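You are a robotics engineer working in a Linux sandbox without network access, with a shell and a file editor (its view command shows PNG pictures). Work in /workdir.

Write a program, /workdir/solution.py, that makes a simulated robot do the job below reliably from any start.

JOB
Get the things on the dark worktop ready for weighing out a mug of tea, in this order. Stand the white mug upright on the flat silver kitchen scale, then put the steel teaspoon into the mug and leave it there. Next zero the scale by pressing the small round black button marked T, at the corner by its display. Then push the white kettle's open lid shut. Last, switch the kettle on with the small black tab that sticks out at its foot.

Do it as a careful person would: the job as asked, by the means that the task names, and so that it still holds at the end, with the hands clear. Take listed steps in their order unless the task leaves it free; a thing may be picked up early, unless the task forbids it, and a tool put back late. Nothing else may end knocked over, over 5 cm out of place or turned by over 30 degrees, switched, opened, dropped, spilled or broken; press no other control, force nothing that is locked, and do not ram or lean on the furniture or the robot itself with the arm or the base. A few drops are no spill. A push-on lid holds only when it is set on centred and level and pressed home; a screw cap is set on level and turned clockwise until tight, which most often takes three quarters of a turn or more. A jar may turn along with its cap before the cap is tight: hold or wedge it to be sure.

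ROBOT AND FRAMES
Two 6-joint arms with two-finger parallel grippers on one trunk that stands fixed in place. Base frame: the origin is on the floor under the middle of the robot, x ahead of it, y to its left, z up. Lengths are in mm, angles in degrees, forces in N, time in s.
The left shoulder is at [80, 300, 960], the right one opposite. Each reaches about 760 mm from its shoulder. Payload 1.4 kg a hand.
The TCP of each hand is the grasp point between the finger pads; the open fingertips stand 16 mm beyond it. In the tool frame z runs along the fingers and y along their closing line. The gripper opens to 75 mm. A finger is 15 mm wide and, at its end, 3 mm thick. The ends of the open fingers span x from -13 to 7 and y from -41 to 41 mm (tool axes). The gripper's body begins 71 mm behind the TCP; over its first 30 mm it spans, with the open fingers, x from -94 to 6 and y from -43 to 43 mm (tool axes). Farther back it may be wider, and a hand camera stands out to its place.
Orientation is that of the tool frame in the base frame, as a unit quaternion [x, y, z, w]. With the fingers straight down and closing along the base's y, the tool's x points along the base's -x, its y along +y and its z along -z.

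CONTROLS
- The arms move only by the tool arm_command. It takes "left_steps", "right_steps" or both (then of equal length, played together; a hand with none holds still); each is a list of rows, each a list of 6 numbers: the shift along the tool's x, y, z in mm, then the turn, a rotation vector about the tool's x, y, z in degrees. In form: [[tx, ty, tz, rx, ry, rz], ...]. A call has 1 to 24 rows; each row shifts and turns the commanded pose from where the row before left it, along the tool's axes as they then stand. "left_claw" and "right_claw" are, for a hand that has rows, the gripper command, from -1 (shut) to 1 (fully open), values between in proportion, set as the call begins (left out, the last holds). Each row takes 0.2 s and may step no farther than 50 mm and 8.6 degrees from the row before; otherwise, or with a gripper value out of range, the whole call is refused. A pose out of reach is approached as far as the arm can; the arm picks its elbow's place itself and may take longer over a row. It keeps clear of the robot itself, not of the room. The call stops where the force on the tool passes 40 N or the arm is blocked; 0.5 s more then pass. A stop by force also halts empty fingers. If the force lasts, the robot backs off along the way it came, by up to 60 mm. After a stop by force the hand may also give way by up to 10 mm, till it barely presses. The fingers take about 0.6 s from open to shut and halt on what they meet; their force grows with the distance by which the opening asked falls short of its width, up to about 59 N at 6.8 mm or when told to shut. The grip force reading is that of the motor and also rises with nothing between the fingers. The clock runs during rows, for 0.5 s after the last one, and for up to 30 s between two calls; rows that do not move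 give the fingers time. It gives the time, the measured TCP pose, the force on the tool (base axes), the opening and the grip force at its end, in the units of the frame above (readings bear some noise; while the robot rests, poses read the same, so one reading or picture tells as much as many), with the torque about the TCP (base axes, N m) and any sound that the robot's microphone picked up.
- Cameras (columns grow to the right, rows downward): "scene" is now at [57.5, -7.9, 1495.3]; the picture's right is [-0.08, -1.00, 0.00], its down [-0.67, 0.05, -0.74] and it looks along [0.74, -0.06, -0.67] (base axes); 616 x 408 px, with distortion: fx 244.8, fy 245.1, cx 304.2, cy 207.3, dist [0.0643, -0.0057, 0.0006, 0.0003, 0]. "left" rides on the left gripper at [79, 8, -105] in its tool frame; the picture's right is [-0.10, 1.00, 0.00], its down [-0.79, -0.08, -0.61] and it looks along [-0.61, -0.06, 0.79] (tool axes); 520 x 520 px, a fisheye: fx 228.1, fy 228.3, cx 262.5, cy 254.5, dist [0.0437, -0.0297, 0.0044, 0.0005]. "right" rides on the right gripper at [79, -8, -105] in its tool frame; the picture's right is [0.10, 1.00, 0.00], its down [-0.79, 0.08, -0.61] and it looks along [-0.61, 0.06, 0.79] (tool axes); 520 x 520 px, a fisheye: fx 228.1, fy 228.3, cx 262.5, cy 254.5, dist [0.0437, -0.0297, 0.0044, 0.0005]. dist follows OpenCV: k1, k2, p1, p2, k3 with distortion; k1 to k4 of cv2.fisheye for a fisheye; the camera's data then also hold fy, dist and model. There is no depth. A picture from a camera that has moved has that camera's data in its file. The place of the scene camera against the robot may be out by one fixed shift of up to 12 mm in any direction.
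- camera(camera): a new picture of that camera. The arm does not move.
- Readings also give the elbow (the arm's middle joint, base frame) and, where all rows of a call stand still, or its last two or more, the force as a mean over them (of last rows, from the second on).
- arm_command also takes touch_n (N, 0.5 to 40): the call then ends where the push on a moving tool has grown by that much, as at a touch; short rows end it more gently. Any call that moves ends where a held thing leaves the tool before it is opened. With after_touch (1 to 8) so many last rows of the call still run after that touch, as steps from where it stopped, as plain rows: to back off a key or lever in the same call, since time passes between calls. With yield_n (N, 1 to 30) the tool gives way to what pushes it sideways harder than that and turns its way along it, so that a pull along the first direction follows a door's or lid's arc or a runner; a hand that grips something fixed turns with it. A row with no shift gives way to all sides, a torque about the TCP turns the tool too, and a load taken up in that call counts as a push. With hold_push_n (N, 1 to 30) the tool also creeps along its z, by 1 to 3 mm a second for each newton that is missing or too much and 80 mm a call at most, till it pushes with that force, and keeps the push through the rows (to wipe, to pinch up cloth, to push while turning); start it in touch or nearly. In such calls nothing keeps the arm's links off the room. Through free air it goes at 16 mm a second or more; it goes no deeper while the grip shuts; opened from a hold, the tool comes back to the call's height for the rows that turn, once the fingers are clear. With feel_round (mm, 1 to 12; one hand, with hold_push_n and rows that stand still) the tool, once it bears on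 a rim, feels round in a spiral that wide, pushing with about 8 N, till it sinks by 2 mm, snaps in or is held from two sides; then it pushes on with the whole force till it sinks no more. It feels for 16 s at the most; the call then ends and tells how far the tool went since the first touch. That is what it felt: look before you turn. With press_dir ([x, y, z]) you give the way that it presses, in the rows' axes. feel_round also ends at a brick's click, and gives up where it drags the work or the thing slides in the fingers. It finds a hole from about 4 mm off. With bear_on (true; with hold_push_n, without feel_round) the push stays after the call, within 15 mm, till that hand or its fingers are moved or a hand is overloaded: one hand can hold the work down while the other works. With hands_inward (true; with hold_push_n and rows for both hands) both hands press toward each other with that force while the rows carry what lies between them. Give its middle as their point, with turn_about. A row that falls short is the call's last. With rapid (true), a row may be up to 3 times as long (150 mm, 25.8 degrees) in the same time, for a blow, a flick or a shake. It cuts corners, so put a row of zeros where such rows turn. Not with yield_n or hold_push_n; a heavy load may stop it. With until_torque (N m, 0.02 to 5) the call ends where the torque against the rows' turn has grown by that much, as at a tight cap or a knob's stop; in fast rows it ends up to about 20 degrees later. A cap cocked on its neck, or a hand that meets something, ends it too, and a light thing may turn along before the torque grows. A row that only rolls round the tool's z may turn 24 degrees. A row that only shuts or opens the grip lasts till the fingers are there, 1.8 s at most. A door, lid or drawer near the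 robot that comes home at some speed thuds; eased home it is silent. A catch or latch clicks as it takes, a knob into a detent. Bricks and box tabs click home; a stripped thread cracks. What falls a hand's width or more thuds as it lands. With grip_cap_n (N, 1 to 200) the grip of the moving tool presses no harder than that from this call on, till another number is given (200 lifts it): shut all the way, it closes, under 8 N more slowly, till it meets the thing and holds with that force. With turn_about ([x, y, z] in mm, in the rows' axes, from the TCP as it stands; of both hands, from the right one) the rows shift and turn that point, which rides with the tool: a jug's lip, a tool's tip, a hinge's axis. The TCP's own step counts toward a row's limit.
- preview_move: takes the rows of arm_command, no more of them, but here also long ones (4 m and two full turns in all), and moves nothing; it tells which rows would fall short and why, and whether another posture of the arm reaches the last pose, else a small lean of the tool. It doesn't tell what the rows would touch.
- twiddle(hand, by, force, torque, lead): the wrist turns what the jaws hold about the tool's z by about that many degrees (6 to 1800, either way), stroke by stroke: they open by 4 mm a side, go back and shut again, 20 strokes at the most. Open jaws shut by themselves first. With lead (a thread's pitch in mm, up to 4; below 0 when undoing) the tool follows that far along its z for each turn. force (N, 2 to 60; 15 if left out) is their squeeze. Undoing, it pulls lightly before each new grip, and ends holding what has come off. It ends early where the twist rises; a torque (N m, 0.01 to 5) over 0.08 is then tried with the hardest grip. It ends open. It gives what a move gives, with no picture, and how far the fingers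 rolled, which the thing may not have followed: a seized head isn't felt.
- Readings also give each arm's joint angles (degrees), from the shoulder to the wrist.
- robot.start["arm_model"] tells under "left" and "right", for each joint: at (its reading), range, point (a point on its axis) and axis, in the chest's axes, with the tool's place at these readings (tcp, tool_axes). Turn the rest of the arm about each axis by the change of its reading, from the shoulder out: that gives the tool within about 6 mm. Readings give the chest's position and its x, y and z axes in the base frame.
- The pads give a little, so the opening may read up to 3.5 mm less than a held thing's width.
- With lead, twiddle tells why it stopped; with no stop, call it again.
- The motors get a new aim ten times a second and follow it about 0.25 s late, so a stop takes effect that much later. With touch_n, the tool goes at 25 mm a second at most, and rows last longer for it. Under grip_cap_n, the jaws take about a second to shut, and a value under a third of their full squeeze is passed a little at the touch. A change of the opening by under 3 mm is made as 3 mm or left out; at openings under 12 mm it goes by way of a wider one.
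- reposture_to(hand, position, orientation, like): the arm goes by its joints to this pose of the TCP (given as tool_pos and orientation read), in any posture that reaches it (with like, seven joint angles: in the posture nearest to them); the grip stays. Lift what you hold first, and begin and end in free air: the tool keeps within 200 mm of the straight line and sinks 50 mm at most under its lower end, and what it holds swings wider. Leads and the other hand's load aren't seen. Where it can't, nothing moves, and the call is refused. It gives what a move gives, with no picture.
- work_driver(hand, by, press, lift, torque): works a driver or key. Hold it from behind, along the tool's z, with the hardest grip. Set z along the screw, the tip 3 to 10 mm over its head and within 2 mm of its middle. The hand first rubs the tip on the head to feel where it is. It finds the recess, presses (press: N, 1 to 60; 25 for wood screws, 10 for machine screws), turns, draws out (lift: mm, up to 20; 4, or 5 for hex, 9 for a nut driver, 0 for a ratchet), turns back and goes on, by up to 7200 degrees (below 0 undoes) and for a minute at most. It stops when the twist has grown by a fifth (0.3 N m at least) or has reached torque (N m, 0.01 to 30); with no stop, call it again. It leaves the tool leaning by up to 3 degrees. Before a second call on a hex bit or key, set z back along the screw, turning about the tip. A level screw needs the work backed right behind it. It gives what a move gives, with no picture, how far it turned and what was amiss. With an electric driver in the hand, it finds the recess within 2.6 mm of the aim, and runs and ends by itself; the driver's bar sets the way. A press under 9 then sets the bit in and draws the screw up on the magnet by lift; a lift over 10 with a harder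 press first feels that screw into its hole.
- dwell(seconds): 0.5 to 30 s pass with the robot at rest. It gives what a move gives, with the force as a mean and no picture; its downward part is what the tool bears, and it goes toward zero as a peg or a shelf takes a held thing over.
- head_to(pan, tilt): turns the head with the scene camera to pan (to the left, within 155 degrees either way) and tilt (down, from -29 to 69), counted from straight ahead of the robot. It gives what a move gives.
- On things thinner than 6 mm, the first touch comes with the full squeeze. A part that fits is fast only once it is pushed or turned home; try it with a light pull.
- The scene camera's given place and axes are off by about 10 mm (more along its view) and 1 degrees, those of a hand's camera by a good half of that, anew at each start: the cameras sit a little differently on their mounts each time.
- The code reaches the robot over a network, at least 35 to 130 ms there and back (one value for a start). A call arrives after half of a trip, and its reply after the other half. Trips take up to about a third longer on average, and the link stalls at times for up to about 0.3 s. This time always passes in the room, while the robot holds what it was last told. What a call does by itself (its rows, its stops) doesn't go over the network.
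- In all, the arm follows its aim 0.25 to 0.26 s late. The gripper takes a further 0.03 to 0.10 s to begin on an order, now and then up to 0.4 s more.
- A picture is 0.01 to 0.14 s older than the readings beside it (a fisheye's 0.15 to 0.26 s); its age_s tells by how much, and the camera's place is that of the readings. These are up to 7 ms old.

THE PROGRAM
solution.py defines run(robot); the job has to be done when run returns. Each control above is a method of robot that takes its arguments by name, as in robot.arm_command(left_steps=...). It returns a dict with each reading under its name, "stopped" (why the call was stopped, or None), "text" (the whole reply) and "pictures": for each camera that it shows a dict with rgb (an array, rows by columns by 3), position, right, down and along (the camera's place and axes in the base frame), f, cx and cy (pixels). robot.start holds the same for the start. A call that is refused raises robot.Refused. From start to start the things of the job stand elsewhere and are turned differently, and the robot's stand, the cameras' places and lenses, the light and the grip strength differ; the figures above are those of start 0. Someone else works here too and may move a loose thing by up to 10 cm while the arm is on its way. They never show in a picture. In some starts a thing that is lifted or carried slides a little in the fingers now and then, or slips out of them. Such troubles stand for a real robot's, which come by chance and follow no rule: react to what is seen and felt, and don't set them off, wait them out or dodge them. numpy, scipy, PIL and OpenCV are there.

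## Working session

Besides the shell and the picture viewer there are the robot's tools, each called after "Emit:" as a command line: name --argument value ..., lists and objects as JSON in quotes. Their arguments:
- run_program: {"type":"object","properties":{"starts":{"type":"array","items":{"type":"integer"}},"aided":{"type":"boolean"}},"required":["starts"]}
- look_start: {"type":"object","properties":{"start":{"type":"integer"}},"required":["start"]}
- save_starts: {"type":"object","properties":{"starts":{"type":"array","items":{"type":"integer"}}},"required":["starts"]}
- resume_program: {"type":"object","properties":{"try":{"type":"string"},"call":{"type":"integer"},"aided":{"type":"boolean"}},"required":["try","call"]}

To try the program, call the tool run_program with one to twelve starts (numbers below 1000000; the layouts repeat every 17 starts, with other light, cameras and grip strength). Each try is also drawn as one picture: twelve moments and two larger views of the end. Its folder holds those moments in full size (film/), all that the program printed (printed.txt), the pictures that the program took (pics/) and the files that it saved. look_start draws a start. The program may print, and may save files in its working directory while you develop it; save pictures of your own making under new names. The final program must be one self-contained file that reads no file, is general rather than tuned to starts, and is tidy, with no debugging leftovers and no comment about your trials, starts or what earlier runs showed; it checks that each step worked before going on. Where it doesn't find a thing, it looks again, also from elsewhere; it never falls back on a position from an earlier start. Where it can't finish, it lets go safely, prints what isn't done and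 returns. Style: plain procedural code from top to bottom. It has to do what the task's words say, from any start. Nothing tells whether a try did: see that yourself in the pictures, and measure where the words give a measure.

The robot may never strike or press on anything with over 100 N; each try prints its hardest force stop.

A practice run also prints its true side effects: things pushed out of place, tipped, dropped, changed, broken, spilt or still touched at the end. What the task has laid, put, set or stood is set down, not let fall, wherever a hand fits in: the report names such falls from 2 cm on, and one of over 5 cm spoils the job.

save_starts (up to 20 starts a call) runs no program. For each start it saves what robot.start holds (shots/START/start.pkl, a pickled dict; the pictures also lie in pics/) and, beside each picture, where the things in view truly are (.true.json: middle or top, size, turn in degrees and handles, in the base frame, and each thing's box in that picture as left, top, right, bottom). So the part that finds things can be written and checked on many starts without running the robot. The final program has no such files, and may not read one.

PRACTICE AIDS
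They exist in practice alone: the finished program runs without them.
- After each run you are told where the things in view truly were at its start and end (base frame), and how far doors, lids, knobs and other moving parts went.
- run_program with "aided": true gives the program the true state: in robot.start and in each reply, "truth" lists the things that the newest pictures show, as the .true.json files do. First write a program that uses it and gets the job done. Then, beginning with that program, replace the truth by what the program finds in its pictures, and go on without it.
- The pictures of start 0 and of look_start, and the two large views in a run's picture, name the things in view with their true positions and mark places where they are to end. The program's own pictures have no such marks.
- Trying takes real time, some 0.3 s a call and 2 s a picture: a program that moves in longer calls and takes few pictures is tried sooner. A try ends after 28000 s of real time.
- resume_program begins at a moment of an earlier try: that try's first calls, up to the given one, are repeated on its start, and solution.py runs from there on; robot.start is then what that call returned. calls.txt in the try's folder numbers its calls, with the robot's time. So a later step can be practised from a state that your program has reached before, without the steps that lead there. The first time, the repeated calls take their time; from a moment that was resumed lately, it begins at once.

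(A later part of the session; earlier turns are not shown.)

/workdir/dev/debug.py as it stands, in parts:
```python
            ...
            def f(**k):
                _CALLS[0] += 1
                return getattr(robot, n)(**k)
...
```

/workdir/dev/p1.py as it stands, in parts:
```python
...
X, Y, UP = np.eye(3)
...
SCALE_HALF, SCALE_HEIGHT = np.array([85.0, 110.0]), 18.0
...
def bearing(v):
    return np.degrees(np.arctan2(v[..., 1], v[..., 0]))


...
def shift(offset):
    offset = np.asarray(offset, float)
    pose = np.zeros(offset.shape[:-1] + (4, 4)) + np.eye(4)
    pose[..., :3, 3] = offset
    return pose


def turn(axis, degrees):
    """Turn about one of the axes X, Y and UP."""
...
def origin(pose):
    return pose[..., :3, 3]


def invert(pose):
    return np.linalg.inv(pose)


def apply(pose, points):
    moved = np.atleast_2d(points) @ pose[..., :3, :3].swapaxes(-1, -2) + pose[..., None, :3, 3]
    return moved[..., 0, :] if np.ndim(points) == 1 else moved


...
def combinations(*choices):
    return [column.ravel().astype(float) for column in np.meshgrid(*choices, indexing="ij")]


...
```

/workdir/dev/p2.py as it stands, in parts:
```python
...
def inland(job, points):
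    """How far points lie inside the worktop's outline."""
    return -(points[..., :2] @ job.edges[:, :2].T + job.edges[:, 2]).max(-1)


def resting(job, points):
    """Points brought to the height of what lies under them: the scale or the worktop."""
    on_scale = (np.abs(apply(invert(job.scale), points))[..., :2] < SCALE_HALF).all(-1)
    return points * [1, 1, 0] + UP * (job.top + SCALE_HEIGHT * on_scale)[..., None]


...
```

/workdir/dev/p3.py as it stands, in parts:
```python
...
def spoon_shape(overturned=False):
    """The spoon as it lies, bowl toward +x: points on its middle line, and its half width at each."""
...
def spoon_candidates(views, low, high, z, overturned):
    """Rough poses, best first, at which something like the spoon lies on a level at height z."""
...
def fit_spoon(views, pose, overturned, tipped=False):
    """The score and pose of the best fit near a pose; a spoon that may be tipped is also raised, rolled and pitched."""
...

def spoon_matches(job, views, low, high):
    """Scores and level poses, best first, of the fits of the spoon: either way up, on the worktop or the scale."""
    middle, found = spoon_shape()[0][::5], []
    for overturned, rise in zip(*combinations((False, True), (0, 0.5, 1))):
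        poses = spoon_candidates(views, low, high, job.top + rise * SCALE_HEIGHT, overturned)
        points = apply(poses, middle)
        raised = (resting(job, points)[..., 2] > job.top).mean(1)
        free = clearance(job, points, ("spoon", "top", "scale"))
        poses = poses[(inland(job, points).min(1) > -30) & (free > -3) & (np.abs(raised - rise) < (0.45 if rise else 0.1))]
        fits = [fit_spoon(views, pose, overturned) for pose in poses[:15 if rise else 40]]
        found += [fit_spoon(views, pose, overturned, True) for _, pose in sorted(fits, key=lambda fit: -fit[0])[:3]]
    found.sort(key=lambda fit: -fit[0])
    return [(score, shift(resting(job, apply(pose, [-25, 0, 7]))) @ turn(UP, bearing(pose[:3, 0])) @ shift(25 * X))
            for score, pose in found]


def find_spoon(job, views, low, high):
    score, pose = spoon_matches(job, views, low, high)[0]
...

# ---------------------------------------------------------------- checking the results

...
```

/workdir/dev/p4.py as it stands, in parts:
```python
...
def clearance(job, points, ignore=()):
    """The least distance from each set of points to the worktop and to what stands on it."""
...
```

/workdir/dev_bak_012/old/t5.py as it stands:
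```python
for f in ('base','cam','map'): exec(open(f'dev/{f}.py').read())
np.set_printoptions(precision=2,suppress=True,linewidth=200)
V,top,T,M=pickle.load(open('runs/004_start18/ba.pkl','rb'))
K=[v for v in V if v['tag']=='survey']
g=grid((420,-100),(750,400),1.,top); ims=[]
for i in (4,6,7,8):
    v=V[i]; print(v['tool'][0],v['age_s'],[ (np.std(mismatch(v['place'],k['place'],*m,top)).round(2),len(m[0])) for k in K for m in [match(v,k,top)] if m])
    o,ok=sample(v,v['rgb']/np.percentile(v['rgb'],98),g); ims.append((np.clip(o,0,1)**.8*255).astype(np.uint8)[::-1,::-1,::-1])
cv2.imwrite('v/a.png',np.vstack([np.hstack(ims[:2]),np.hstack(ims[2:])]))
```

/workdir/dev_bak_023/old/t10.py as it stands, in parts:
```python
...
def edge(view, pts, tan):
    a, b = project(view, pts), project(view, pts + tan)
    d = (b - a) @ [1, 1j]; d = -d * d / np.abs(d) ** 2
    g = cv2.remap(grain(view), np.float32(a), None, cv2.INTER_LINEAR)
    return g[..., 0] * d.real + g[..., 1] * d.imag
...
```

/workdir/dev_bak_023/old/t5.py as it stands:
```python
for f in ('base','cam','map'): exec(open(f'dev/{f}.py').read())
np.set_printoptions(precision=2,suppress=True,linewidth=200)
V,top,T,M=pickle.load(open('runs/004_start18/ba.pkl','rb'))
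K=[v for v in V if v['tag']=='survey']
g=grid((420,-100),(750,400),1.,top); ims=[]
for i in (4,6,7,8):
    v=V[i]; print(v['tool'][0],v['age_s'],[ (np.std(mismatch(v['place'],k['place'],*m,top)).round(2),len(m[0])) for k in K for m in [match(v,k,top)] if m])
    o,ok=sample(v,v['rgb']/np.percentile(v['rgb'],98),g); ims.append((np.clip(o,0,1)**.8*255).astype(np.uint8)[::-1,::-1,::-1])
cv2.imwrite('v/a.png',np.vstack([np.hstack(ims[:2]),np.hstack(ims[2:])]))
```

```bash
cd /workdir && cat dev/p4.py dev/p5.py
```

```text
# ---------------------------------------------------------------- moving

FAST, GENTLE, SLOW = (35.0, 7.0), (14.0, 3.0), (5.0, 1.5)
STILL = [[0.0] * 6]
SHARES = np.linspace(0, 1, 25)[:, None]
NO_LOAD = (FINGERTIP, 0 * UP)


def hand_points(width):
    """Points on the fingers (their tips first), the gripper's body, the wrist and the camera, in the tool frame."""
    w = width / 2
    half = np.array([[7, w + 3, 16], [-4, w + 3, 16], [7, w + 11, -20], [-30, w + 9, -20], [7, w + 25, -50],
                     [-55, w + 25, -45], [-100, w + 10, -58], [6, 60, -78], [-45, 60, -78], [-94, 55, -78], [6, 0, -78],
                     [-94, 40, -110], [-10, 30, -150], [-80, 30, -150], [-10, 30, -220], [-80, 30, -220],
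                     [45, 12, -124], [86, 20, -106], [100, 20, -121], [86, 20, -136]])
    return np.stack([half, half * [1, -1, 1]], 1).reshape(-1, 3)


def posts(pose, parts):
    """Upright cylinders (x, y, radius, top), given as (reach, yaw, radius, height) about a thing."""
    return [(*apply(pose, reach * heading(yaw))[:2], radius, pose[2, 3] + height) for reach, yaw, radius, height in parts]


def clearance(job, points, ignore=()):
    """The least distance from each set of points to the worktop and to what stands on it."""
    standing = []
    if job.kettle is not None:
        standing += posts(job.kettle, [(0, 0, 92, 30), (0, 0, 80, 218), (112, 0, 25, 205), (85, 180, 25, 218), (112, TAB_YAW, 18, 44)])
        if not job.lid_shut:
            standing += posts(job.kettle, [(62, 0, 60, 335)])
    if job.mug is not None and "mug" not in ignore:
        standing += posts(job.mug, [(0, 0, 40, MUG_HEIGHT), (60, 0, 18, 90)] + [(0, 0, 60, 145)] * job.spoon_in)
    if job.spoon is not None and "spoon" not in ignore and not job.spoon_in:
        standing += posts(job.spoon, [(45, 0, 24, 14), (10, 0, 12, 14), (-20, 0, 14, 10), (-55, 0, 16, 8)])
    z = points[..., 2]
    least = z - (-np.inf if "top" in ignore else job.top)
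    for x, y, radius, top in standing:
        least = np.minimum(least, np.maximum(np.hypot(points[..., 0] - x, points[..., 1] - y) - radius, z - top))
    if job.scale is not None and "scale" not in ignore:
        outside = np.abs(apply(invert(job.scale), points) + 50 * UP) - [*SCALE_HALF, 50]
        least = np.minimum(least, np.where(("top" in ignore) & (outside[..., 2] > -2), np.inf, outside.max(-1)))
    return least.min(-1)


def strain(job, hand, poses):
    """0 for poses well within an arm's range, up to 1 for each joint near a limit, infinite beyond."""
    joints = joints_of(hand, poses) - job.bias[hand]
    spare = np.minimum(joints - JOINT_LOW, JOINT_HIGH - joints)
    return np.where(spare.min(-1) < 0, np.inf, (np.maximum(1 - spare / 14, 0) ** 2).sum(-1))


def crowding(job, costs, poses, points, margin, ignore=()):
    """Adds to the costs of poses for how near their points come to anything."""
    costs, possible = costs.copy(), np.isfinite(costs)
    free = clearance(job, apply(poses[possible], points), ignore)
    costs[possible] += np.where(free < margin, np.inf, np.maximum(1 - (free - margin) / 20, 0) ** 2)
    return costs


def line(start, goal):
    return nudge(start, SHARES * gap(start, goal))


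def sweep(hand, stations):
    """Poses along even turns of the joints through these sets of joint angles."""
    return pose_of(hand, np.vstack([np.linspace(a, b, 25) for a, b in zip(stations, stations[1:])]))


def rows_along(path, speed):
    """Rows for arm_command that ease in and out along a path of poses, in calls that fit."""
    steps = gap(path[:-1], path[1:])
    effort = np.maximum(np.linalg.norm(steps[:, :3], axis=1) / speed[0], np.linalg.norm(steps[:, 3:], axis=1) / speed[1])
    effort = np.r_[0, np.cumsum(effort + 1e-6)]
    calls = int(effort[-1] // 17) + 1
    count = int(effort[-1] / calls + 4)
    pace = np.minimum(np.minimum(np.arange(count), np.arange(count)[::-1]) + 1, 3)
    at = np.interp(np.r_[0, np.cumsum(np.tile(pace, calls))] * effort[-1] / pace.sum() / calls, effort, np.arange(len(path)))
    index = np.minimum(at.astype(int), len(steps) - 1)
    poses = nudge(path[index], steps[index] * (at - index)[:, None])
    return gap(np.eye(4), invert(poses[:-1]) @ poses[1:]).reshape(calls, count, 6).tolist()


def command(job, hand, rows, **options):
    job.reply = job.robot.arm_command(**{hand + "_steps": rows}, **options)
    if job.reply["stopped"]:
        job.aim[hand], job.load[hand] = read_pose(job, hand), NO_LOAD
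    return not job.reply["stopped"]


def steer(job, hand, aims, speed):
    """Takes the commanded pose along a path, as far as the wrist bends; tells whether nothing stopped it."""
    joints = joints_of(hand, aims)
    joints[:, 3:] = np.clip(joints[:, 3:], -WRIST_STOPS, WRIST_STOPS)
    aims = pose_of(hand, joints)
    calls = rows_along(np.concatenate([job.aim[hand][None], aims]), speed)
    job.aim[hand] = aims[-1]
    return all(command(job, hand, rows + STILL) for rows in calls)


def lag(job, hand):
    """How far the hand trails its aim, beyond what its load accounts for."""
    return gap(braced(hand, read_pose(job, hand), *job.load[hand]), job.aim[hand])


def follow(job, hand, path, speed, fresh=False):
    """Moves along a path that begins at the hand, which keeps its lag or, if fresh, sheds it on the way."""
    lags = lag(job, hand) * np.linspace(1, 1 - fresh, len(path))[:, None]
    return steer(job, hand, nudge(braced(hand, as_read(job, hand, path), *job.load[hand]), lags), speed)


def move(job, hand, goal, speed=GENTLE):
    return follow(job, hand, line(true_pose(job, hand), goal), speed)


def miss(job, hand, goal):
    return np.linalg.norm(origin(goal) - origin(true_pose(job, hand)))


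def settle(job, hand, goal, within=2.5):
    """Asks again for the rest of the way, of which friction keeps a part; tells whether the hand got there."""
    for _ in range(4):
        rest = gap(true_pose(job, hand), goal)
        if np.linalg.norm(rest.reshape(2, 3), axis=1).max() < within or not move(job, hand, nudge(goal, -0.15 * rest)):
            break
    return miss(job, hand, goal) < 8


def exert(job, hand, force, point=FINGERTIP):
    """Lets a point of the tool bear upward with a force or, below zero, press down."""
    here, trailing = read_pose(job, hand), lag(job, hand)
    job.load[hand] = (point, force * UP)
    return steer(job, hand, line(job.aim[hand], nudge(braced(hand, here, *job.load[hand]), trailing)), GENTLE)


def set_fingers(job, hand, width, squeeze=200):
    command(job, hand, STILL * 7, grip_cap_n=squeeze, **{hand + "_claw": 2 * width / FULL_OPENING - 1})


def travel(job, hand, goal):
    """Swings an empty hand to a pose by the shortest of several ways that keeps clear of everything."""
    ends, points = np.array([true_pose(job, hand), goal]), hand_points(opening(job, hand))
    need = min(25, clearance(job, apply(ends, points)).min() - 3)
    first, last = joints_of(hand, ends)
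    ways = []
    for rise, back in ((0, 0), (40, 0), (40, 60), (90, 40), (90, 120), (150, 80), (150, 180), (220, 200)):
        raised = shift(rise * UP - back * unit((origin(ends) - shoulder(hand)) * [1, 1, 0])) @ ends
        between = np.clip(joints_of(hand, raised) - job.bias[hand], JOINT_LOW, JOINT_HIGH) + job.bias[hand]
        path = sweep(hand, [first, *between, last] if rise else [first, last])
        ways.append((min(clearance(job, apply(path, points)).min(), need), path))
    free, path = max(ways, key=lambda way: way[0])
    if free < min(need, 5):
        raise Stuck("there is no free way for the %s arm" % hand)
    job.drift[hand] = np.zeros(6)
    if not follow(job, hand, path, FAST, fresh=True):
        raise Stuck("the %s arm met something on its way" % hand)
    if np.linalg.norm(lag(job, hand)[:3]) > 20:
        job.aim[hand] = read_pose(job, hand)


def park(job, hand):
    rest = shift([300, 480 * SIDE[hand], job.top + 150]) @ pointing(25 * SIDE[hand], 30)
    if np.linalg.norm(origin(true_pose(job, hand)) - origin(rest)) > 50:
        travel(job, hand, rest)


def reach(job, hand, goal):
    """Takes an empty hand to a pose, with the other one out of the way."""
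    park(job, "left" if hand == "right" else "right")
    travel(job, hand, goal)


def cheapest(costs, what):
    if not np.isfinite(costs).any():
        raise Stuck("neither arm can " + what)
    return np.unravel_index(np.argmin(costs), np.shape(costs))


def nearer_hand(point):
    return min(SIDE, key=lambda hand: np.linalg.norm(point - shoulder(hand)))


def look_at(job, hand, target, aside=0, far=210, slope=55):
    """A picture of a spot, from as near as can be to this distance, slope and angle to the arm's own direction."""
    swing, tip, distance, tilt = combinations(aside * np.array([1, 0.6, 0.3]) + [0, 15, -15], np.arange(25, 80, 10),
                                              far * np.array([1, 1.2, 1.5, 1.9, 2.4]), np.arange(15, 80, 10))
    yaw = bearing(target - shoulder(hand)) + swing
    poses = shift(target) @ pointing(yaw, 90 - tip) @ shift(-UP * distance[:, None])
    poses = shift(origin(poses)) @ pointing(yaw, tilt) @ shift(-origin(job.mount[hand]))
    costs = (strain(job, hand, poses) + np.abs(swing - aside) / 30 + np.abs(tip - slope) / 20 + 2 * distance / far
             + np.where((tip + tilt > 66) & (tip + tilt < 105), np.abs(tip + tilt - 85) / 60, np.inf))
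    reach(job, hand, poses[cheapest(crowding(job, costs, poses, hand_points(FULL_OPENING), 25), "look there")])
    return look(job, hand)


def steepest(job, hand, point, least_tilt):
    """The pose at a point, heading away from the shoulder, that looks down as far as the arm allows."""
    poses = shift(point) @ pointing(bearing(point - shoulder(hand)), np.arange(least_tilt, 80.0, 4))
    return poses[np.isfinite(strain(job, hand, poses)).argmax()]


def survey(job, forward, height, sideways):
    """Pictures of the whole worktop, from the head and from three places with each hand."""
    for hand in SIDE:
        park(job, hand)
    views = [look(job, None)]
    for hand, stations in (("left", (330, 180, 30)), ("right", (-430, -260, -90))):
        for y in stations:
            travel(job, hand, steepest(job, hand, np.array([forward, y + sideways, job.top + height]), 28))
            views.append(look(job, hand))
        park(job, hand)
    return views


def begin(robot):
    """What the program knows; the worktop's height is a first guess, which the map replaces."""
    job = SimpleNamespace(robot=robot, reply=robot.start, top=905.0, keys=[], edges=None, mount={}, rakes=0,
                          kettle=None, scale=None, mug=None, spoon=None, scale_moved=False, spoon_in=False, lid_shut=False)
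    job.bias = {hand: np.zeros(6) for hand in SIDE}
    job.drift = {hand: np.zeros(6) for hand in SIDE}
    job.aim = {hand: read_pose(job, hand) for hand in SIDE}
    job.load = {hand: NO_LOAD for hand in SIDE}
    return job


# ---------------------------------------------------------------- planning a transfer

BACK_OFF, LIFT, HOVER, ATTEMPTS = 70.0, 38.0, 16.0, 12
OPENINGS = {"mug": 46.0, "spoon": 32.0}
WEIGHTS = {"mug": 3.0, "spoon": 0.25}
SQUEEZES = {"mug": 200.0, "spoon": 18.0}


def outline(thing):
    """Points on a thing, in its own frame."""
    if thing == "spoon":
        middle, half = spoon_shape()
        return np.vstack([(middle + half)[::5], (middle - half)[::5]])
    ring = MUG_RADIUS * heading(np.arange(0, 360, 30.0))
    return np.vstack([ring, ring + MUG_HEIGHT * UP, [[62, 0, 26], [77, 0, 50]]])


def mug_grips():
    """Pinches of the mug's wall, away from its handle: the tool's pose in the mug's frame, twice, and a cost."""
    angle, side, tilt = combinations(np.arange(60, 301, 15), (90, -90), (35, 45, 55, 63))
    end = 11 * np.cos(np.radians(tilt))
    depth = (36 - end) / np.tan(np.radians(tilt))
    tip = ((MUG_RADIUS - MUG_WALL / 2) * heading(angle) + (18 - end)[:, None] * heading(angle + side)
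           + (MUG_HEIGHT - depth)[:, None] * UP)
    grips = shift(tip) @ pointing(angle + side, tilt) @ shift(-FINGERTIP)
    return grips, grips, np.maximum(1.5 - np.abs(wrap(angle)) / 70, 0) + np.interp(tilt, (45, 55, 63), (0, 0.4, 4))


def spoon_grips():
    """Pinches of the spoon's handle: the tool's pose in the spoon's frame before and after they line it up, and a cost."""
    along, aside, yaw, tilt, lean, askew = combinations((-25, 0), (0, 9, -9), (0, 180), (-12, 0, 12, 24, 35, 45),
                                                        (0, 12, -12, 24, -24), (0, 20, -20, 40, -40))
    held = turn(X, lean) @ pointing(yaw, tilt) @ shift([-2, 0, -11])
    held = shift(-UP * apply(held, hand_points(6)[:4])[..., 2].min(1, keepdims=True)) @ held
    pinch = shift(along[:, None] * X)
    costs = (lean / 13) ** 2 + (askew / 20) ** 2 + np.abs(aside) / 4 + (along + 25) / 20
    return pinch @ turn(UP, askew) @ shift(aside[:, None] * Y) @ held, pinch @ held, costs


def mug_goals(job):
    """Poses of the mug on the pan, each with a pose to come to it from, and a cost."""
    off, direction, yaw = combinations((0, 9, 18), np.arange(0, 360, 60), np.arange(0, 360, 15))
    goals = job.scale @ shift(PAN + off[:, None] * heading(direction)) @ turn(UP, yaw)
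    by_button = np.maximum(1 - np.abs(wrap(yaw - bearing(BUTTON - PAN))) / 70, 0)
    return goals, shift(LIFT * UP) @ goals, (off / 18) ** 2 + by_button


def spoon_goals(job):
    """Poses of the spoon, bowl down and just off the mug's floor, each with one over the rim, and a cost."""
    lean, direction, spin = combinations((4, 12, 20, 28), np.arange(0, 360, 30), np.arange(0, 360, 15))
    upright = turn(UP, direction) @ turn(Y, lean) @ turn(UP, spin) @ turn(Y, 90) @ shift(-SPOON_TIP)
    low = (MUG_FLOOR + 13) * UP - 32 * np.tan(np.radians(lean))[:, None] * heading(direction)
    return shift(origin(job.mug) + low) @ upright, shift(origin(job.mug) + (MUG_HEIGHT + 20) * UP) @ upright, (lean / 18) ** 2


def work_cost(job, hand, thing, tools, above=None, width=None):
    """The cost of gripping or letting go at these poses, and of coming and going."""
    above = shift(LIFT * UP) @ tools if above is None else above
    costs = strain(job, hand, tools)
    possible = np.isfinite(costs)
    costs[possible] += (strain(job, hand, above[possible]) + strain(job, hand, tools[possible] @ shift(-BACK_OFF * UP))) / 2
    points = hand_points(OPENINGS[thing] if width is None else width)
    costs = crowding(job, costs, tools, points[4:], 7, (thing,))
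    return crowding(job, costs, tools, points[:4], 4, (thing, "top"))


def way_cost(job, thing, starts, ends):
    """The cost of carrying a thing low and straight between these poses."""
    change = gap(starts, ends) * [1, 1, 0, 1, 1, 1]
    costs = np.zeros(len(change))
    for share in np.linspace(0.15, 1, 8) if thing == "mug" else ():
        poses = nudge(shift(LIFT * UP) @ starts, share * change)
        costs = np.maximum(costs, crowding(job, np.zeros(len(change)), poses, outline(thing), 4, (thing, "top", "scale", "spoon")))
    return costs + np.linalg.norm(change[:, :2], axis=1) / 1000


def free_spots(job, thing):
    """Poses on the worktop, clear of its edge and of all else, at which a thing may be put down, and a cost."""
    x, y, yaw = combinations(np.arange(390, 660, 25), np.arange(-450, 251, 25), np.arange(0, 360, 20))
    spots = shift(np.column_stack([x, y, 0 * x + job.top])) @ turn(UP, yaw)
    middle, rim = inland(job, origin(spots)), inland(job, apply(spots, outline(thing))).min(1)
    costs = np.where((middle > 50) & (rim > 20), 2.5 + 12 * np.maximum(1 - middle / 85, 0) ** 2, np.inf)
    costs = crowding(job, costs, spots, outline(thing), 14, (thing, "top"))
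    return spots[np.isfinite(costs)], costs[np.isfinite(costs)]


def new_plan(kind, cost, hand, grip, held, goal, entry=None):
    entry = shift(LIFT * UP) @ goal if entry is None else entry
    return SimpleNamespace(kind=kind, cost=cost, hand=hand, grip=grip, held=held, goal=goal, entry=entry)


def plan_rake(job, hand):
    """Shut fingertips, set down behind the spoon's handle, draw it toward the arm."""
    along, behind, swing, tilt = combinations(np.arange(-60, 50, 6), (14, 9, 4), (0, 15, -15, 30, -30), (30, 38, 44, 49, 53))
    toward = unit(apply(invert(job.spoon), shoulder(hand))[:2])[1]
    tips = apply(job.spoon, along[:, None] * X - np.sign(toward) * behind[:, None] * Y)
    tools = shift(tips) @ pointing(bearing(tips - shoulder(hand)) + swing, tilt) @ shift(-FINGERTIP)
    pull = shift(70 * np.sign(toward) * job.spoon[:3, 1])
    costs = np.abs(along + 30) / 40 + (14 - behind) / 8 + np.abs(swing) / 60 + 10 * max(0.6 - abs(toward), 0)
    costs += sum(work_cost(job, hand, "spoon", poses, shift(HOVER * UP) @ poses, 0) for poses in (tools, pull @ tools)) / 3
    costs[inland(job, apply(pull, tips)) < 55] = np.inf
    grip = invert(job.spoon) @ tools[costs.argmin()]
    return new_plan("rake", 7 + job.rakes + costs.min(), hand, grip, grip, pull @ job.spoon)


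def plan_transfer(job, thing):
    """The next move of a thing: to its goal if one arm can take it there, or else to a spot from which one can."""
    start = getattr(job, thing)
    grips, held, grip_cost = mug_grips() if thing == "mug" else spoon_grips()
    goals, entries, goal_cost = mug_goals(job) if thing == "mug" else spoon_goals(job)
    holds, hold = np.unique(held, axis=0, return_inverse=True)
    spots, spot_cost = free_spots(job, thing)
    plans, take, onward = [], {}, np.inf
    for hand in SIDE:
        take[hand] = grip_cost + work_cost(job, hand, thing, start @ grips)
        finish = (goal_cost + work_cost(job, hand, thing, goals @ holds[:, None], entries @ holds[:, None]))[hold.ravel()]
        costs = take[hand][:, None] + finish + way_cost(job, thing, start, goals)
        g, n = np.unravel_index(costs.argmin(), costs.shape)
        plans.append(new_plan("final", costs.min(), hand, grips[g], held[g], goals[n], entries[n]))
        rest = grip_cost + finish.min(1)
        for g in np.argsort(rest)[:60]:
            onward = np.minimum(onward, rest[g] + work_cost(job, hand, thing, spots @ grips[g]))
    over_goal = shift(origin(goals[0]) - origin(spots)) @ spots
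    spot_cost += way_cost(job, thing, start, spots) + onward + way_cost(job, thing, spots, over_goal)
    for hand in SIDE:
        for g in np.argsort(take[hand])[:40]:
            costs = take[hand][g] + spot_cost + work_cost(job, hand, thing, spots @ held[g])
            plans.append(new_plan("hop", costs.min(), hand, grips[g], held[g], spots[costs.argmin()]))
        if thing == "spoon":
            plans.append(plan_rake(job, hand))
    return plans[cheapest([plan.cost for plan in plans], "move the " + thing)[0]]


def carrying_path(job, thing, plan, start):
    """The best of many arcs from a pose of the hand to the plan's entry: clear of everything, low, and over the worktop."""
    bulge = np.column_stack(combinations(*[np.arange(-150, 151, 50)] * 2, (0, 25, 60, 110, 170, 240)))
    changes = np.array([SHARES ** [1, 1, 1, pace, pace, pace] * gap(start, plan.entry @ plan.held) for pace in (1, 0.6, 1.6)])
    arcs = shift(2 * SHARES * (1 - SHARES) * bulge[:, None]) @ nudge(start, changes.reshape(-1, 6)).reshape(3, 1, -1, 4, 4)
    arcs, load = arcs.reshape(-1, len(SHARES), 4, 4), apply(invert(plan.held), outline(thing))
    strains = np.minimum(strain(job, plan.hand, arcs), 100).mean(1)
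    free = clearance(job, apply(arcs, np.vstack([hand_points(10), load])), (thing,))
    overhang = np.maximum(1 - inland(job, apply(arcs, load)).min(-1) / 90, 0)
    costs = strains + (30 * np.maximum(1 - free / 32, 0) ** 2 + 10 * overhang ** 2).mean(1)
    costs += np.tile(np.linalg.norm(bulge, axis=1), 3) / 150 + np.where(free.min(1) < min(free[0, 0] - 3, 8), np.inf, 0)
    return arcs[cheapest(costs, "carry the " + thing)]
```

```bash
cd /workdir && cat dev/p6.py dev/debug.py dev/drop.py dev/load.py dev/t5.py
```

```text
# ---------------------------------------------------------------- looking for things and carrying them

FINDERS = {"mug": find_mug, "spoon": find_spoon, "scale": find_scale, "kettle": find_kettle}


def looks_round(job, target, asides=(0, 45, -45), **options):
    return [look_at(job, nearer_hand(target), target, aside, **options) for aside in asides]


def search(job, thing, near, views=None):
    """Finds a thing anew: round where it should be, from several sides, and failing that all over the worktop."""
    found = None
    if near is not None:
        found = FINDERS[thing](job, views or looks_round(job, near + 30 * UP), near[:2] - 150, near[:2] + 150)
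    for stations in ((490, 175, 50), (460, 200, -30)):
        if found is None:
            found = FINDERS[thing](job, survey(job, *stations)[1:], *WORKTOP)
    if found is None:
        raise Stuck("the %s was not found" % thing)
    setattr(job, thing, found)


def seen_in_place(job, thing, view):
    """The thing's pose by a close view, or None if it doesn't show where it was."""
    if thing == "spoon":
        return job.spoon if any(fit_spoon([view], job.spoon, overturned)[0] > 0.7 for overturned in (False, True)) else None
    score, foot = find_round([view], around(origin(job.mug), 120, 5.0), MUG_SHAPE, 1)
    return frame(foot, job.mug[:3, :3]) if score > 0.3 and np.linalg.norm(foot - origin(job.mug)) < 15 else None


def approach(job, thing):
    """Plans a thing's next move and brings the hand up to it, looking for it anew if it doesn't show there."""
    confirmed = False
    for _ in range(ATTEMPTS):
        plan, start = plan_transfer(job, thing), getattr(job, thing)
        reach(job, plan.hand, start @ plan.grip @ shift(-BACK_OFF * UP))
        seen = seen_in_place(job, thing, look(job, plan.hand))
        if seen is not None or confirmed:
            setattr(job, thing, start if seen is None else seen)
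            return plan
        search(job, thing, origin(start))
        confirmed = np.linalg.norm(origin(getattr(job, thing)) - origin(start)) < 15
    raise Stuck("the %s does not stay where it is seen" % thing)


def let_go(job, hand, width):
    exert(job, hand, 0)
    for step in (14, width):
        set_fingers(job, hand, step)
    move(job, hand, shift(10 * UP) @ true_pose(job, hand) @ shift(-BACK_OFF * UP))
    set_fingers(job, hand, FULL_OPENING)


def set_down(job, hand, thing, tool):
    if holding(job, hand) and move(job, hand, shift(-3 * UP) @ tool, SLOW):
        exert(job, hand, -0.5 * (thing == "mug"), job.load[hand][0])


def grasp(job, thing, plan):
    """Grips the thing and lifts it a little; tells whether it sits well in the hand, and puts it back if it has slid."""
    hand, tool = plan.hand, getattr(job, thing) @ plan.grip
    set_fingers(job, hand, OPENINGS[thing])
    settle(job, hand, tool @ shift(-BACK_OFF * UP), 4)
    ready = tool if thing == "mug" else shift(12 * UP) @ tool
    move(job, hand, ready)
    if miss(job, hand, ready) > 15 or not settle(job, hand, ready):
        return False
    if thing == "spoon":
        move(job, hand, shift(-5 * UP) @ tool, SLOW)
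        exert(job, hand, -1)
    set_fingers(job, hand, 0, SQUEEZES[thing])
    width = opening(job, hand)
    if holding(job, hand):
        exert(job, hand, WEIGHTS[thing], origin(invert(plan.held)))
        if move(job, hand, shift(LIFT * UP) @ tool, SLOW):
            settle(job, hand, shift(LIFT * UP) @ tool, 5)
    if opening(job, hand) < width - 2:
        set_down(job, hand, thing, tool)
        return False
    return holding(job, hand)


def deliver(job, thing, plan):
    """Carries the held thing to the plan's goal and lowers it, unless it slips out on the way."""
    hand, entry, goal = plan.hand, plan.entry @ plan.held, plan.goal @ plan.held
    follow(job, hand, carrying_path(job, thing, plan, true_pose(job, hand)), GENTLE, fresh=True)
    view = look(job, hand)
    if not holding(job, hand):
        return
    if thing == "mug" and plan.kind == "final" and scale_has_moved(job, [view, look(job, None)]):
        goal = job.mug @ plan.held
        entry, job.scale_moved = shift(LIFT * UP) @ goal, True
        move(job, hand, entry)
    settle(job, hand, entry, 3)
    set_down(job, hand, thing, goal)


def rake(job, plan):
    hand, tool = plan.hand, job.spoon @ plan.grip
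    job.rakes += 1
    set_fingers(job, hand, 0)
    move(job, hand, shift(HOVER * UP) @ tool)
    if settle(job, hand, shift(HOVER * UP) @ tool):
        move(job, hand, shift(-3 * UP) @ tool, SLOW)
        exert(job, hand, -1)
        move(job, hand, plan.goal @ plan.grip, SLOW)
        exert(job, hand, 0)
    move(job, hand, shift(35 * UP) @ true_pose(job, hand) @ shift(-30 * UP))
    set_fingers(job, hand, FULL_OPENING)


def transfer(job, thing):
    """One try at moving a thing to its goal or toward it; returns the spot over which it left the hand."""
    plan = approach(job, thing)
    if plan.kind == "rake":
        rake(job, plan)
        return (origin(job.spoon) + origin(plan.goal)) / 2
    if grasp(job, thing, plan):
        deliver(job, thing, plan)
    left = true_pose(job, plan.hand) @ invert(plan.held)
    spot = resting(job, origin(left))
    if thing == "mug":
        job.mug = shift(spot) @ turn(UP, bearing(left[:3, 0]))
    let_go(job, plan.hand, OPENINGS[thing])
    return spot


def press_pose(job, point, yaws, tilts):
    """The hand and pose that best put the shut fingertips on a point, the first yaw and tilt being the wish."""
    yaw, tilt = combinations(yaws, tilts)
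    poses = shift(point) @ pointing(yaw, tilt) @ shift(-FINGERTIP)
    wish = np.abs(wrap(yaw - yaws[0])) / 90 + np.abs(tilt - tilts[0]) / 20
    costs = [crowding(job, wish + strain(job, hand, poses) + strain(job, hand, shift(35 * UP) @ poses), poses,
                      hand_points(0)[4:], 8) for hand in SIDE]
    h, n = cheapest(costs, "reach the control")
    return list(SIDE)[h], poses[n]


def press(job, hand, tool, force):
    """Presses straight down with the shut fingertips at this pose, and draws back."""
    set_fingers(job, hand, 0)
    move(job, hand, shift(10 * UP) @ tool)
    if settle(job, hand, shift(10 * UP) @ tool, 2):
        move(job, hand, shift(-2 * UP) @ tool, SLOW)
        exert(job, hand, -force)
        exert(job, hand, 0)
    move(job, hand, shift(35 * UP) @ tool)
    set_fingers(job, hand, FULL_OPENING)


# ---------------------------------------------------------------- the steps

def map_the_worktop(job):
    for hand in SIDE:
        move(job, hand, shift([-30, 0, 95]) @ true_pose(job, hand), FAST)
    job.reply = job.robot.head_to(pan=-10, tilt=45)
    for stations in ((470, 180, 0), (440, 200, 40), (480, 170, -40)):
        job.keys, job.kettle, job.scale = [], None, None
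        views = survey(job, *stations)
        job.mount = {hand: camera_mount([view for view in views if view["hand"] == hand]) for hand in SIDE}
        if build_map(job, views) and build_map(job, views):
            job.kettle, job.scale = find_kettle(job, views, *WORKTOP), find_scale(job, views, *WORKTOP)
        if job.kettle is not None and job.scale is not None:
            job.mug = find_mug(job, views, *WORKTOP)
            job.spoon = find_spoon(job, views[1:], *WORKTOP)
            return
    raise Stuck("the kettle and the scale were not both found")


def stand_mug_on_scale(job):
    if job.mug is None:
        search(job, "mug", None)
    for _ in range(ATTEMPTS):
        spot = transfer(job, "mug")
        if job.scale_moved:
            job.scale_moved = False
            search(job, "scale", origin(job.scale))
        search(job, "mug", spot)
        if mug_is_on_pan(job):
            return
    raise Stuck("the mug would not get onto the scale")


def put_spoon_in_mug(job):
    spot = None if job.spoon is None else origin(job.spoon)
    for _ in range(ATTEMPTS):
        search(job, "spoon", spot)
        spot = transfer(job, "spoon")
        if np.linalg.norm(spot - origin(job.mug)) > 90:
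            continue
        job.spoon_in = True
        for asides in ((0, 45, -45), (-25, 10, 30)):
            views = looks_round(job, origin(job.mug) + 70 * UP, asides)
            search(job, "mug", origin(job.mug), views)
            if not mug_is_on_pan(job):
                raise Stuck("the mug is no longer on the scale")
            if spoon_is_in_mug(job, views):
                return
        job.spoon_in = False
    raise Stuck("the spoon would not get into the mug")


def zero_scale(job):
    for force in (5, 6, 7, 7):
        button = apply(job.scale, BUTTON)
        yaws = bearing(button - shoulder(nearer_hand(button))) + np.array([0, 15, -15, 30, -30, 50, -50])
        hand, tool = press_pose(job, button, yaws, (25, 35, 45))
        reach(job, hand, shift(35 * UP) @ tool)
        score, seen = find_button([look(job, hand)], button, 12)
        if score > 0.25:
            press(job, hand, shift(seen - button) @ tool, force)
            if any(display_reads_zero(job, look_at(job, hand, apply(job.scale, DISPLAY), aside, 170)) for aside in (0, -35)):
                return
        search(job, "scale", origin(job.scale))
    raise Stuck("the display would not read zero")


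def switch_tab(job):
    return apply(job.kettle, 111 * heading(TAB_YAW) + 42 * UP)


def look_at_kettle(job):
    search(job, "kettle", origin(job.kettle), looks_round(job, switch_tab(job) + 30 * UP, (-40, 0), slope=40))


def lid_stroke(job):
    """The hand, and its way, that best take the lid down with the fingertips, beside its knob."""
    options = []
    for hand in SIDE:
        side = np.sign(apply(invert(job.kettle), shoulder(hand))[1])
        tips = apply(job.kettle @ shift(HINGE) @ turn(Y, np.r_[107, np.linspace(85, 0, 18)]), np.array([-68, 30 * side, 14]))
        yaw, tilt = combinations(bearing(tips[9] - shoulder(hand)) + np.array([0, 10, -10]), np.arange(80, 116, 5))
        paths = shift(tips) @ (pointing(yaw, tilt) @ shift(-FINGERTIP))[:, None]
        costs = strain(job, hand, paths).mean(1) + (tilt - 80) / 20 + np.abs(heading(yaw) @ job.kettle[:3, 0])
        options.append((costs.min(), hand, paths[costs.argmin()]))
    return options[cheapest([option[0] for option in options], "reach the lid")[0]][1:]


def shut_lid(job):
    for attempt in range(4):
        look_at_kettle(job)
        hand, path = lid_stroke(job)
        standoff = path[0] @ shift(-80 * UP)
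        reach(job, hand, standoff)
        if attempt == 0 and not lid_stands_open(job, look(job, hand)):
            continue
        set_fingers(job, hand, 0)
        move(job, hand, path[0])
        settle(job, hand, path[0], 4)
        follow(job, hand, np.concatenate([true_pose(job, hand)[None], path[1:]]), SLOW)
        exert(job, hand, -2.5)
        down = true_pose(job, hand)[2, 3] < path[-1][2, 3] + 10
        exert(job, hand, 0)
        for pose in (shift(30 * UP) @ path[-1], path[-1] @ shift(-110 * UP), standoff):
            move(job, hand, pose)
        job.lid_shut = down and not lid_stands_open(job, look(job, hand))
        set_fingers(job, hand, FULL_OPENING)
        if job.lid_shut:
            return
    raise Stuck("the lid would not shut")


def switch_kettle_on(job):
    for force in (5, 6, 7, 7):
        look_at_kettle(job)
        tab = switch_tab(job)
        yaws = bearing(origin(job.kettle) - tab) + np.array([0, 15, -15, 30, -30, 45, -45])
        hand, tool = press_pose(job, tab, yaws, (40, 45, 50, 55))
        standoff = shift(35 * UP) @ tool @ shift(-20 * UP)
        reach(job, hand, standoff)
        look(job, hand)
        press(job, hand, tool, force)
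        move(job, hand, standoff)
        if lamp_is_lit(job, look(job, hand)) or lamp_is_lit(job, look_at(job, hand, tab, far=170, slope=40)):
            return
    raise Stuck("the kettle's lamp would not light")


def withdraw(job, hand):
    """Lowers whatever a hand still holds till it bears on something, lets go, and parks the hand."""
    if holding(job, hand):
        for _ in range(25):
            if lag(job, hand)[2] < -18 or not move(job, hand, shift(-12 * UP) @ true_pose(job, hand), SLOW):
                break
        let_go(job, hand, OPENINGS["spoon"])
    park(job, hand)


def run(robot):
    job = begin(robot)
    steps = [("stand the mug on the scale", stand_mug_on_scale), ("put the spoon into the mug", put_spoon_in_mug),
             ("zero the scale", zero_scale), ("shut the kettle's lid", shut_lid), ("switch the kettle on", switch_kettle_on)]
    try:
        map_the_worktop(job)
        while steps:
            steps[0][1](job)
            steps.pop(0)
    except (Stuck, ValueError, robot.Refused) as reason:
        print("Stopped: %s. Not done: %s." % (reason, ", ".join(name for name, _ in steps)))
    for hand in SIDE:
        try:
            withdraw(job, hand)
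        except (Stuck, robot.Refused) as reason:
            print("The %s hand is not parked: %s." % (hand, reason))


# ======== development logging (not part of the final program)
import pickle as _pk, time as _tm, traceback as _tb, functools as _ft
_LOG, _VIEWS, _STACK, _JOB = [], [], [], []
def _n(v, d=0):
    return " ".join(("%." + str(d) + "f") % x for x in np.ravel(v))
def _p(pose):
    return "None" if pose is None else "[%s yaw %.0f]" % (_n(origin(pose)), bearing(pose[:3, 0]))
def _say(s):
    _LOG.append("  " * len(_STACK) + s)
def _wrap(name, before=None, after=None):
    f = globals()[name]
    def g(*a, **k):
        _say(name + " " + (before(*a, **k) if before else ""))
        _STACK.append(name); t = _tm.process_time()
        try:
            r = f(*a, **k)
        finally:
            _STACK.pop()
        if after: _say("= " + after(r, *a, **k) + " (%.1fs)" % (_tm.process_time() - t))
        return r
    globals()[name] = g
_CALLS = [0]
def _count(robot):
    class R:
        Refused, start = robot.Refused, robot.start
        def __getattr__(self, n):
            def f(**k):
                _CALLS[0] += 1
                return getattr(robot, n)(**k)
            return f
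    return R()
_command, _look, _run, _begin, _follow = command, look, run, begin, follow
def command(job, hand, rows, **o):
    r = _command(job, hand, rows, **o); q = job.reply; width = (o[hand + '_claw'] + 1) * 37.5 if hand + '_claw' in o else None
    extra = [l for l in q["text"].splitlines() if not l.startswith(("left", "right", "chest", "head pan", "t:", "stopped"))]
    _say("#%d t%.0f %s %s tip[%s] F%s lag[%s] w%.1f g%.0f %s %s" % (_CALLS[0], q["t"], hand[0], "" if width is None else "W%d" % width, _n(apply(true_pose(job, hand), FINGERTIP) - job.top * UP, 1),
         _n(q[hand + "_contact_force"][2]), _n(lag(job, hand)), opening(job, hand), q[hand + "_grasp_force"], q["stopped"] or "", (" ".join(extra) + " " + str(q.get("sound", "")))[:300]))
    return r
def follow(job, hand, path, speed, **o):
    r = _follow(job, hand, path, speed, **o)
    _LOG[-1] += " miss[%s]" % _n(gap(path[-1], true_pose(job, hand))[:3])
    return r
_exert = exert
def exert(job, hand, force, *a):
    r = _exert(job, hand, force, *a)
    _LOG[-1] += " EXERT %.1f" % force
    return r
def look(job, hand):
    v = _look(job, hand); v["tag"] = "/".join(_STACK); v["call"] = _CALLS[0]
    if hand: v["width"] = opening(job, hand)
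    v["state"] = {k: getattr(job, k, None) for k in ("mug", "spoon", "scale", "kettle")}
    _VIEWS.append(v); _say("#%d LOOK %d %s drift[%s]" % (_CALLS[0], len(_VIEWS) - 1, hand, _n(job.drift[hand], 1) if hand else ""))
    return v
def begin(robot):
    _JOB.append(_begin(_count(robot))); return _JOB[0]
_wrap("map_the_worktop", after=lambda r, j: "top %.1f kettle %s scale %s mug %s spoon %s" % (j.top, _p(j.kettle), _p(j.scale), _p(j.mug), _p(j.spoon)))
_wrap("plan_transfer", lambda j, t: t + _p(getattr(j, t)), lambda r, j, t: "%s final=%s cost %.1f goal %s J[%s] -> J[%s]" % (r.hand, r.kind, r.cost, _p(r.goal), _n(joints_of(r.hand, getattr(j, t) @ r.grip)), _n(joints_of(r.hand, r.goal @ r.held))))
_wrap("search", lambda j, w, n, *a: w + (" near " + _n(n) if n is not None else ""), lambda r, j, w, *a: _p(getattr(j, w)))
_wrap("seen_in_place", None, lambda r, *a: _p(r))
for _f in ("grasp", "rake", "deliver", "scale_has_moved", "spoon_is_in_mug", "display_reads_zero", "lid_stands_open", "lamp_is_lit"): _wrap(_f, None, lambda r, *a: str(r))
for _f in ("stand_mug_on_scale", "put_spoon_in_mug", "zero_scale", "shut_lid", "switch_kettle_on", "press", "survey"): _wrap(_f)
def run(robot):
    try:
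        _run(robot)
    except Exception:
        print(_tb.format_exc()[-700:])
    job = _JOB[0]
    keep = ("rgb", "hand", "place", "given", "joints", "mount", "f", "fy", "cx", "cy", "dist", "model", "tag", "width", "position", "right", "down", "along", "call", "state")
    job.robot = job.keys = job.reply = None
    _pk.dump((job, [{k: v[k] for k in keep if k in v} for v in _VIEWS], None), open("data.pkl", "wb"))
    open("log.txt", "w").write("\n".join(_LOG) + "\n")


# ======== practice only: lets the spoon fall on its way to the mug
_DROPS = [0]
_deliver0 = deliver
def deliver(job, thing, plan):
    if thing == "spoon" and plan.kind == "final" and _DROPS[0] < 3:
        _DROPS[0] += 1
        path = carrying_path(job, thing, plan, true_pose(job, plan.hand))
        mid = origin(path @ invert(plan.held))
        rng = np.random.default_rng(int(job.top * 1000) + _DROPS[0])
        ok = np.flatnonzero((np.abs(apply(invert(job.scale), mid))[:, :2] < SCALE_HALF + 15).all(1) & (np.linalg.norm((mid - origin(job.mug))[:, :2], axis=1) > 60))
        n = max(rng.choice(ok), 3) if len(ok) else 6
        follow(job, plan.hand, path[:n + 1], GENTLE)
        _say("DROP at " + _n(mid[n] - job.top * UP))
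        set_fingers(job, plan.hand, 20)
        return
    return _deliver0(job, thing, plan)
import pickle,glob,time,warnings,sys
for f in sorted(glob.glob('dev/p[1-9].py')): exec(open(f).read())
np.set_printoptions(precision=1,suppress=True,linewidth=220)
def revive(v):
    n=new_view(v,v['hand'],v['given']@invert(v['mount']) if v['hand'] else None,v.get('width',75)); n.update(v); return n
def load(run):
    job,V,T=pickle.load(open(f'{run}/data.pkl','rb'))
    return job,[revive(v) for v in V],T
RUNS=sorted(glob.glob('runs/00[78]_*'),key=lambda r:int(r.split('start')[1]))
def tile(ims,cols,name='v/a.png'):
    ims=list(ims)
    while len(ims)%cols: ims.append(ims[0]*0)
    cv2.imwrite(name,np.vstack([np.hstack(ims[i:i+cols]) for i in range(0,len(ims),cols)]))
def show(v,pts=None,txt=''):
    rgb=np.float32(v['rgb']); im=rgb if pts is None else pixels(rgb,project(v,pts))
    im=(np.clip(im/np.percentile(rgb,98),0,1)**.7*255).astype(np.uint8)[::-1,::-1,::-1].copy()
    cv2.putText(im,txt,(2,12),0,.45,(0,255,255)); return im
exec(open('dev/load.py').read())
import re
runs=sorted(glob.glob('runs/012_start5[568]')+glob.glob('runs/013_start64')+glob.glob('runs/023_start7[235]')+glob.glob('runs/023_start6[48]')+glob.glob('runs/024_start[78][29]')+glob.glob('runs/025_*'))[int(sys.argv[1])::2]
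for r in runs:
    job,V,T=load(r); job.spoon_in=job.lid_shut=False
    L=open(r+'/log.txt').read().splitlines()
    sets=[('survey',list(range(1,7)),None)]
    for i,l in enumerate(L):
        m=re.match(r'\s*search spoon near (\S+) (\S+)',l)
        if m:
            ns=[int(x.split()[2]) for x in L[i:i+16] if 'LOOK' in x][:3]; sets.append(('near',ns,np.float32(m.groups())))
    out=[]
    for name,ns,near in sets:
        views=[V[n] for n in ns]; lo,hi=(near-150,near+150) if near is not None else WORKTOP
        st=V[ns[-1]+1]['state'] if name=='survey' else V[ns[0]]['state']
        for k,x in st.items(): setattr(job,k,x)
        t=time.time(); f=spoon_matches(job,views,lo,hi); t=time.time()-t
        far=[e for e in f if np.linalg.norm(origin(e[1])-origin(f[0][1]))>60]
        rev=[e for e in f if np.linalg.norm(origin(e[1])-origin(f[0][1]))<=60 and e[1][:3,0]@f[0][1][:3,0]<0]
        out.append('%s%.2f%s/%.2f/r%.2f'%(name[0],f[0][0],'',far[0][0],rev[0][0] if rev else 0)+'S'*int(far[0][1][2,3]>job.top+5))
    print(r[5:],' '.join(out),'%.0fs'%t,flush=True)
```

```bash
cd /workdir && python3 - <<'EOF'
import re
p='dev/p3.py'; s=open(p).read()
a=s.index('def spoon_matches'); b=s.index('# ---------------------------------------------------------------- checking the results')
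s=s[:a]+'''def spoon_matches(job, views, low, high):
    """Scores and level poses, best first, of the spoon's fits: either way up, on the worktop or across the scale's edge."""
    middle, found = spoon_shape()[0][::5], []
    for overturned, across in zip(*combinations((False, True), (False, True))):
        poses = spoon_candidates(views, low, high, job.top + across * SCALE_HEIGHT / 2, overturned)
        points = apply(poses, middle)
        off_scale = (np.abs(apply(invert(job.scale), points))[..., :2] - SCALE_HALF).max(-1)
        possible = (off_scale.min(1) < 0) & (off_scale.max(1) > 0) & (np.ptp(off_scale, axis=1) > 40) if across else off_scale.min(1) > 0
        possible &= (inland(job, points).min(1) > -30) & (clearance(job, points, ("spoon", "top", "scale")) > -12)
        fits = [fit_spoon(views, pose, overturned) for pose in poses[possible][:15 if across else 40]]
        found += [fit_spoon(views, pose, overturned, True) for _, pose in sorted(fits, key=lambda fit: -fit[0])[:3]]
    found.sort(key=lambda fit: -fit[0])
    return [(score, shift(resting(job, apply(pose, [-25, 0, 7]))) @ turn(UP, bearing(pose[:3, 0])) @ shift(25 * X))
            for score, pose in found] + [(0, None)]


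'''+s[b:]
open(p,'w').write(s)
p='dev/t5.py'; s=open(p).read()
s=s.replace("f=spoon_matches(job,views,lo,hi); t=time.time()-t","f=spoon_matches(job,views,lo,hi)[:-1]; t=time.time()-t")
s=s.replace("out.append('%s%.2f%s/%.2f/r%.2f'%(name[0],f[0][0],'',far[0][0],rev[0][0] if rev else 0)+'S'*int(far[0][1][2,3]>job.top+5))",
"out.append('%s%.2f/%.2f%s/r%.2f'%(name[0],f[0][0],far[0][0] if far else 0,('@%d,%d'%tuple(origin(far[0][1])[:2])+'S'*int(far[0][1][2,3]>job.top+5)) if far and far[0][0]>0.95 else '',rev[0][0] if rev else 0))")
s=s.replace("glob.glob('runs/025_*'))","glob.glob('runs/02[56]_*'))")
open(p,'w').write(s)
EOF
nproc; (timeout 560 python3 dev/t5.py 0 > /tmp/a0.txt 2>&1 &) ; timeout 560 python3 dev/t5.py 1 > /tmp/a1.txt 2>&1; sleep 10; cat /tmp/a0.txt /tmp/a1.txt
```

```text
2
Traceback (most recent call last):
  File "/workdir/dev/t5.py", line 1, in <module>
    exec(open('dev/load.py').read())
    ~~~~^^^^^^^^^^^^^^^^^^^^^^^^^^^^
  File "<string>", line 2, in <module>
  File "<string>", line 5, in <module>
NameError: name 'find_spoon' is not defined. Did you mean: 'fit_spoon'?
Traceback (most recent call last):
  File "/workdir/dev/t5.py", line 1, in <module>
    exec(open('dev/load.py').read())
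    ~~~~^^^^^^^^^^^^^^^^^^^^^^^^^^^^
  File "<string>", line 2, in <module>
  File "<string>", line 5, in <module>
NameError: name 'find_spoon' is not defined. Did you mean: 'fit_spoon'?
```

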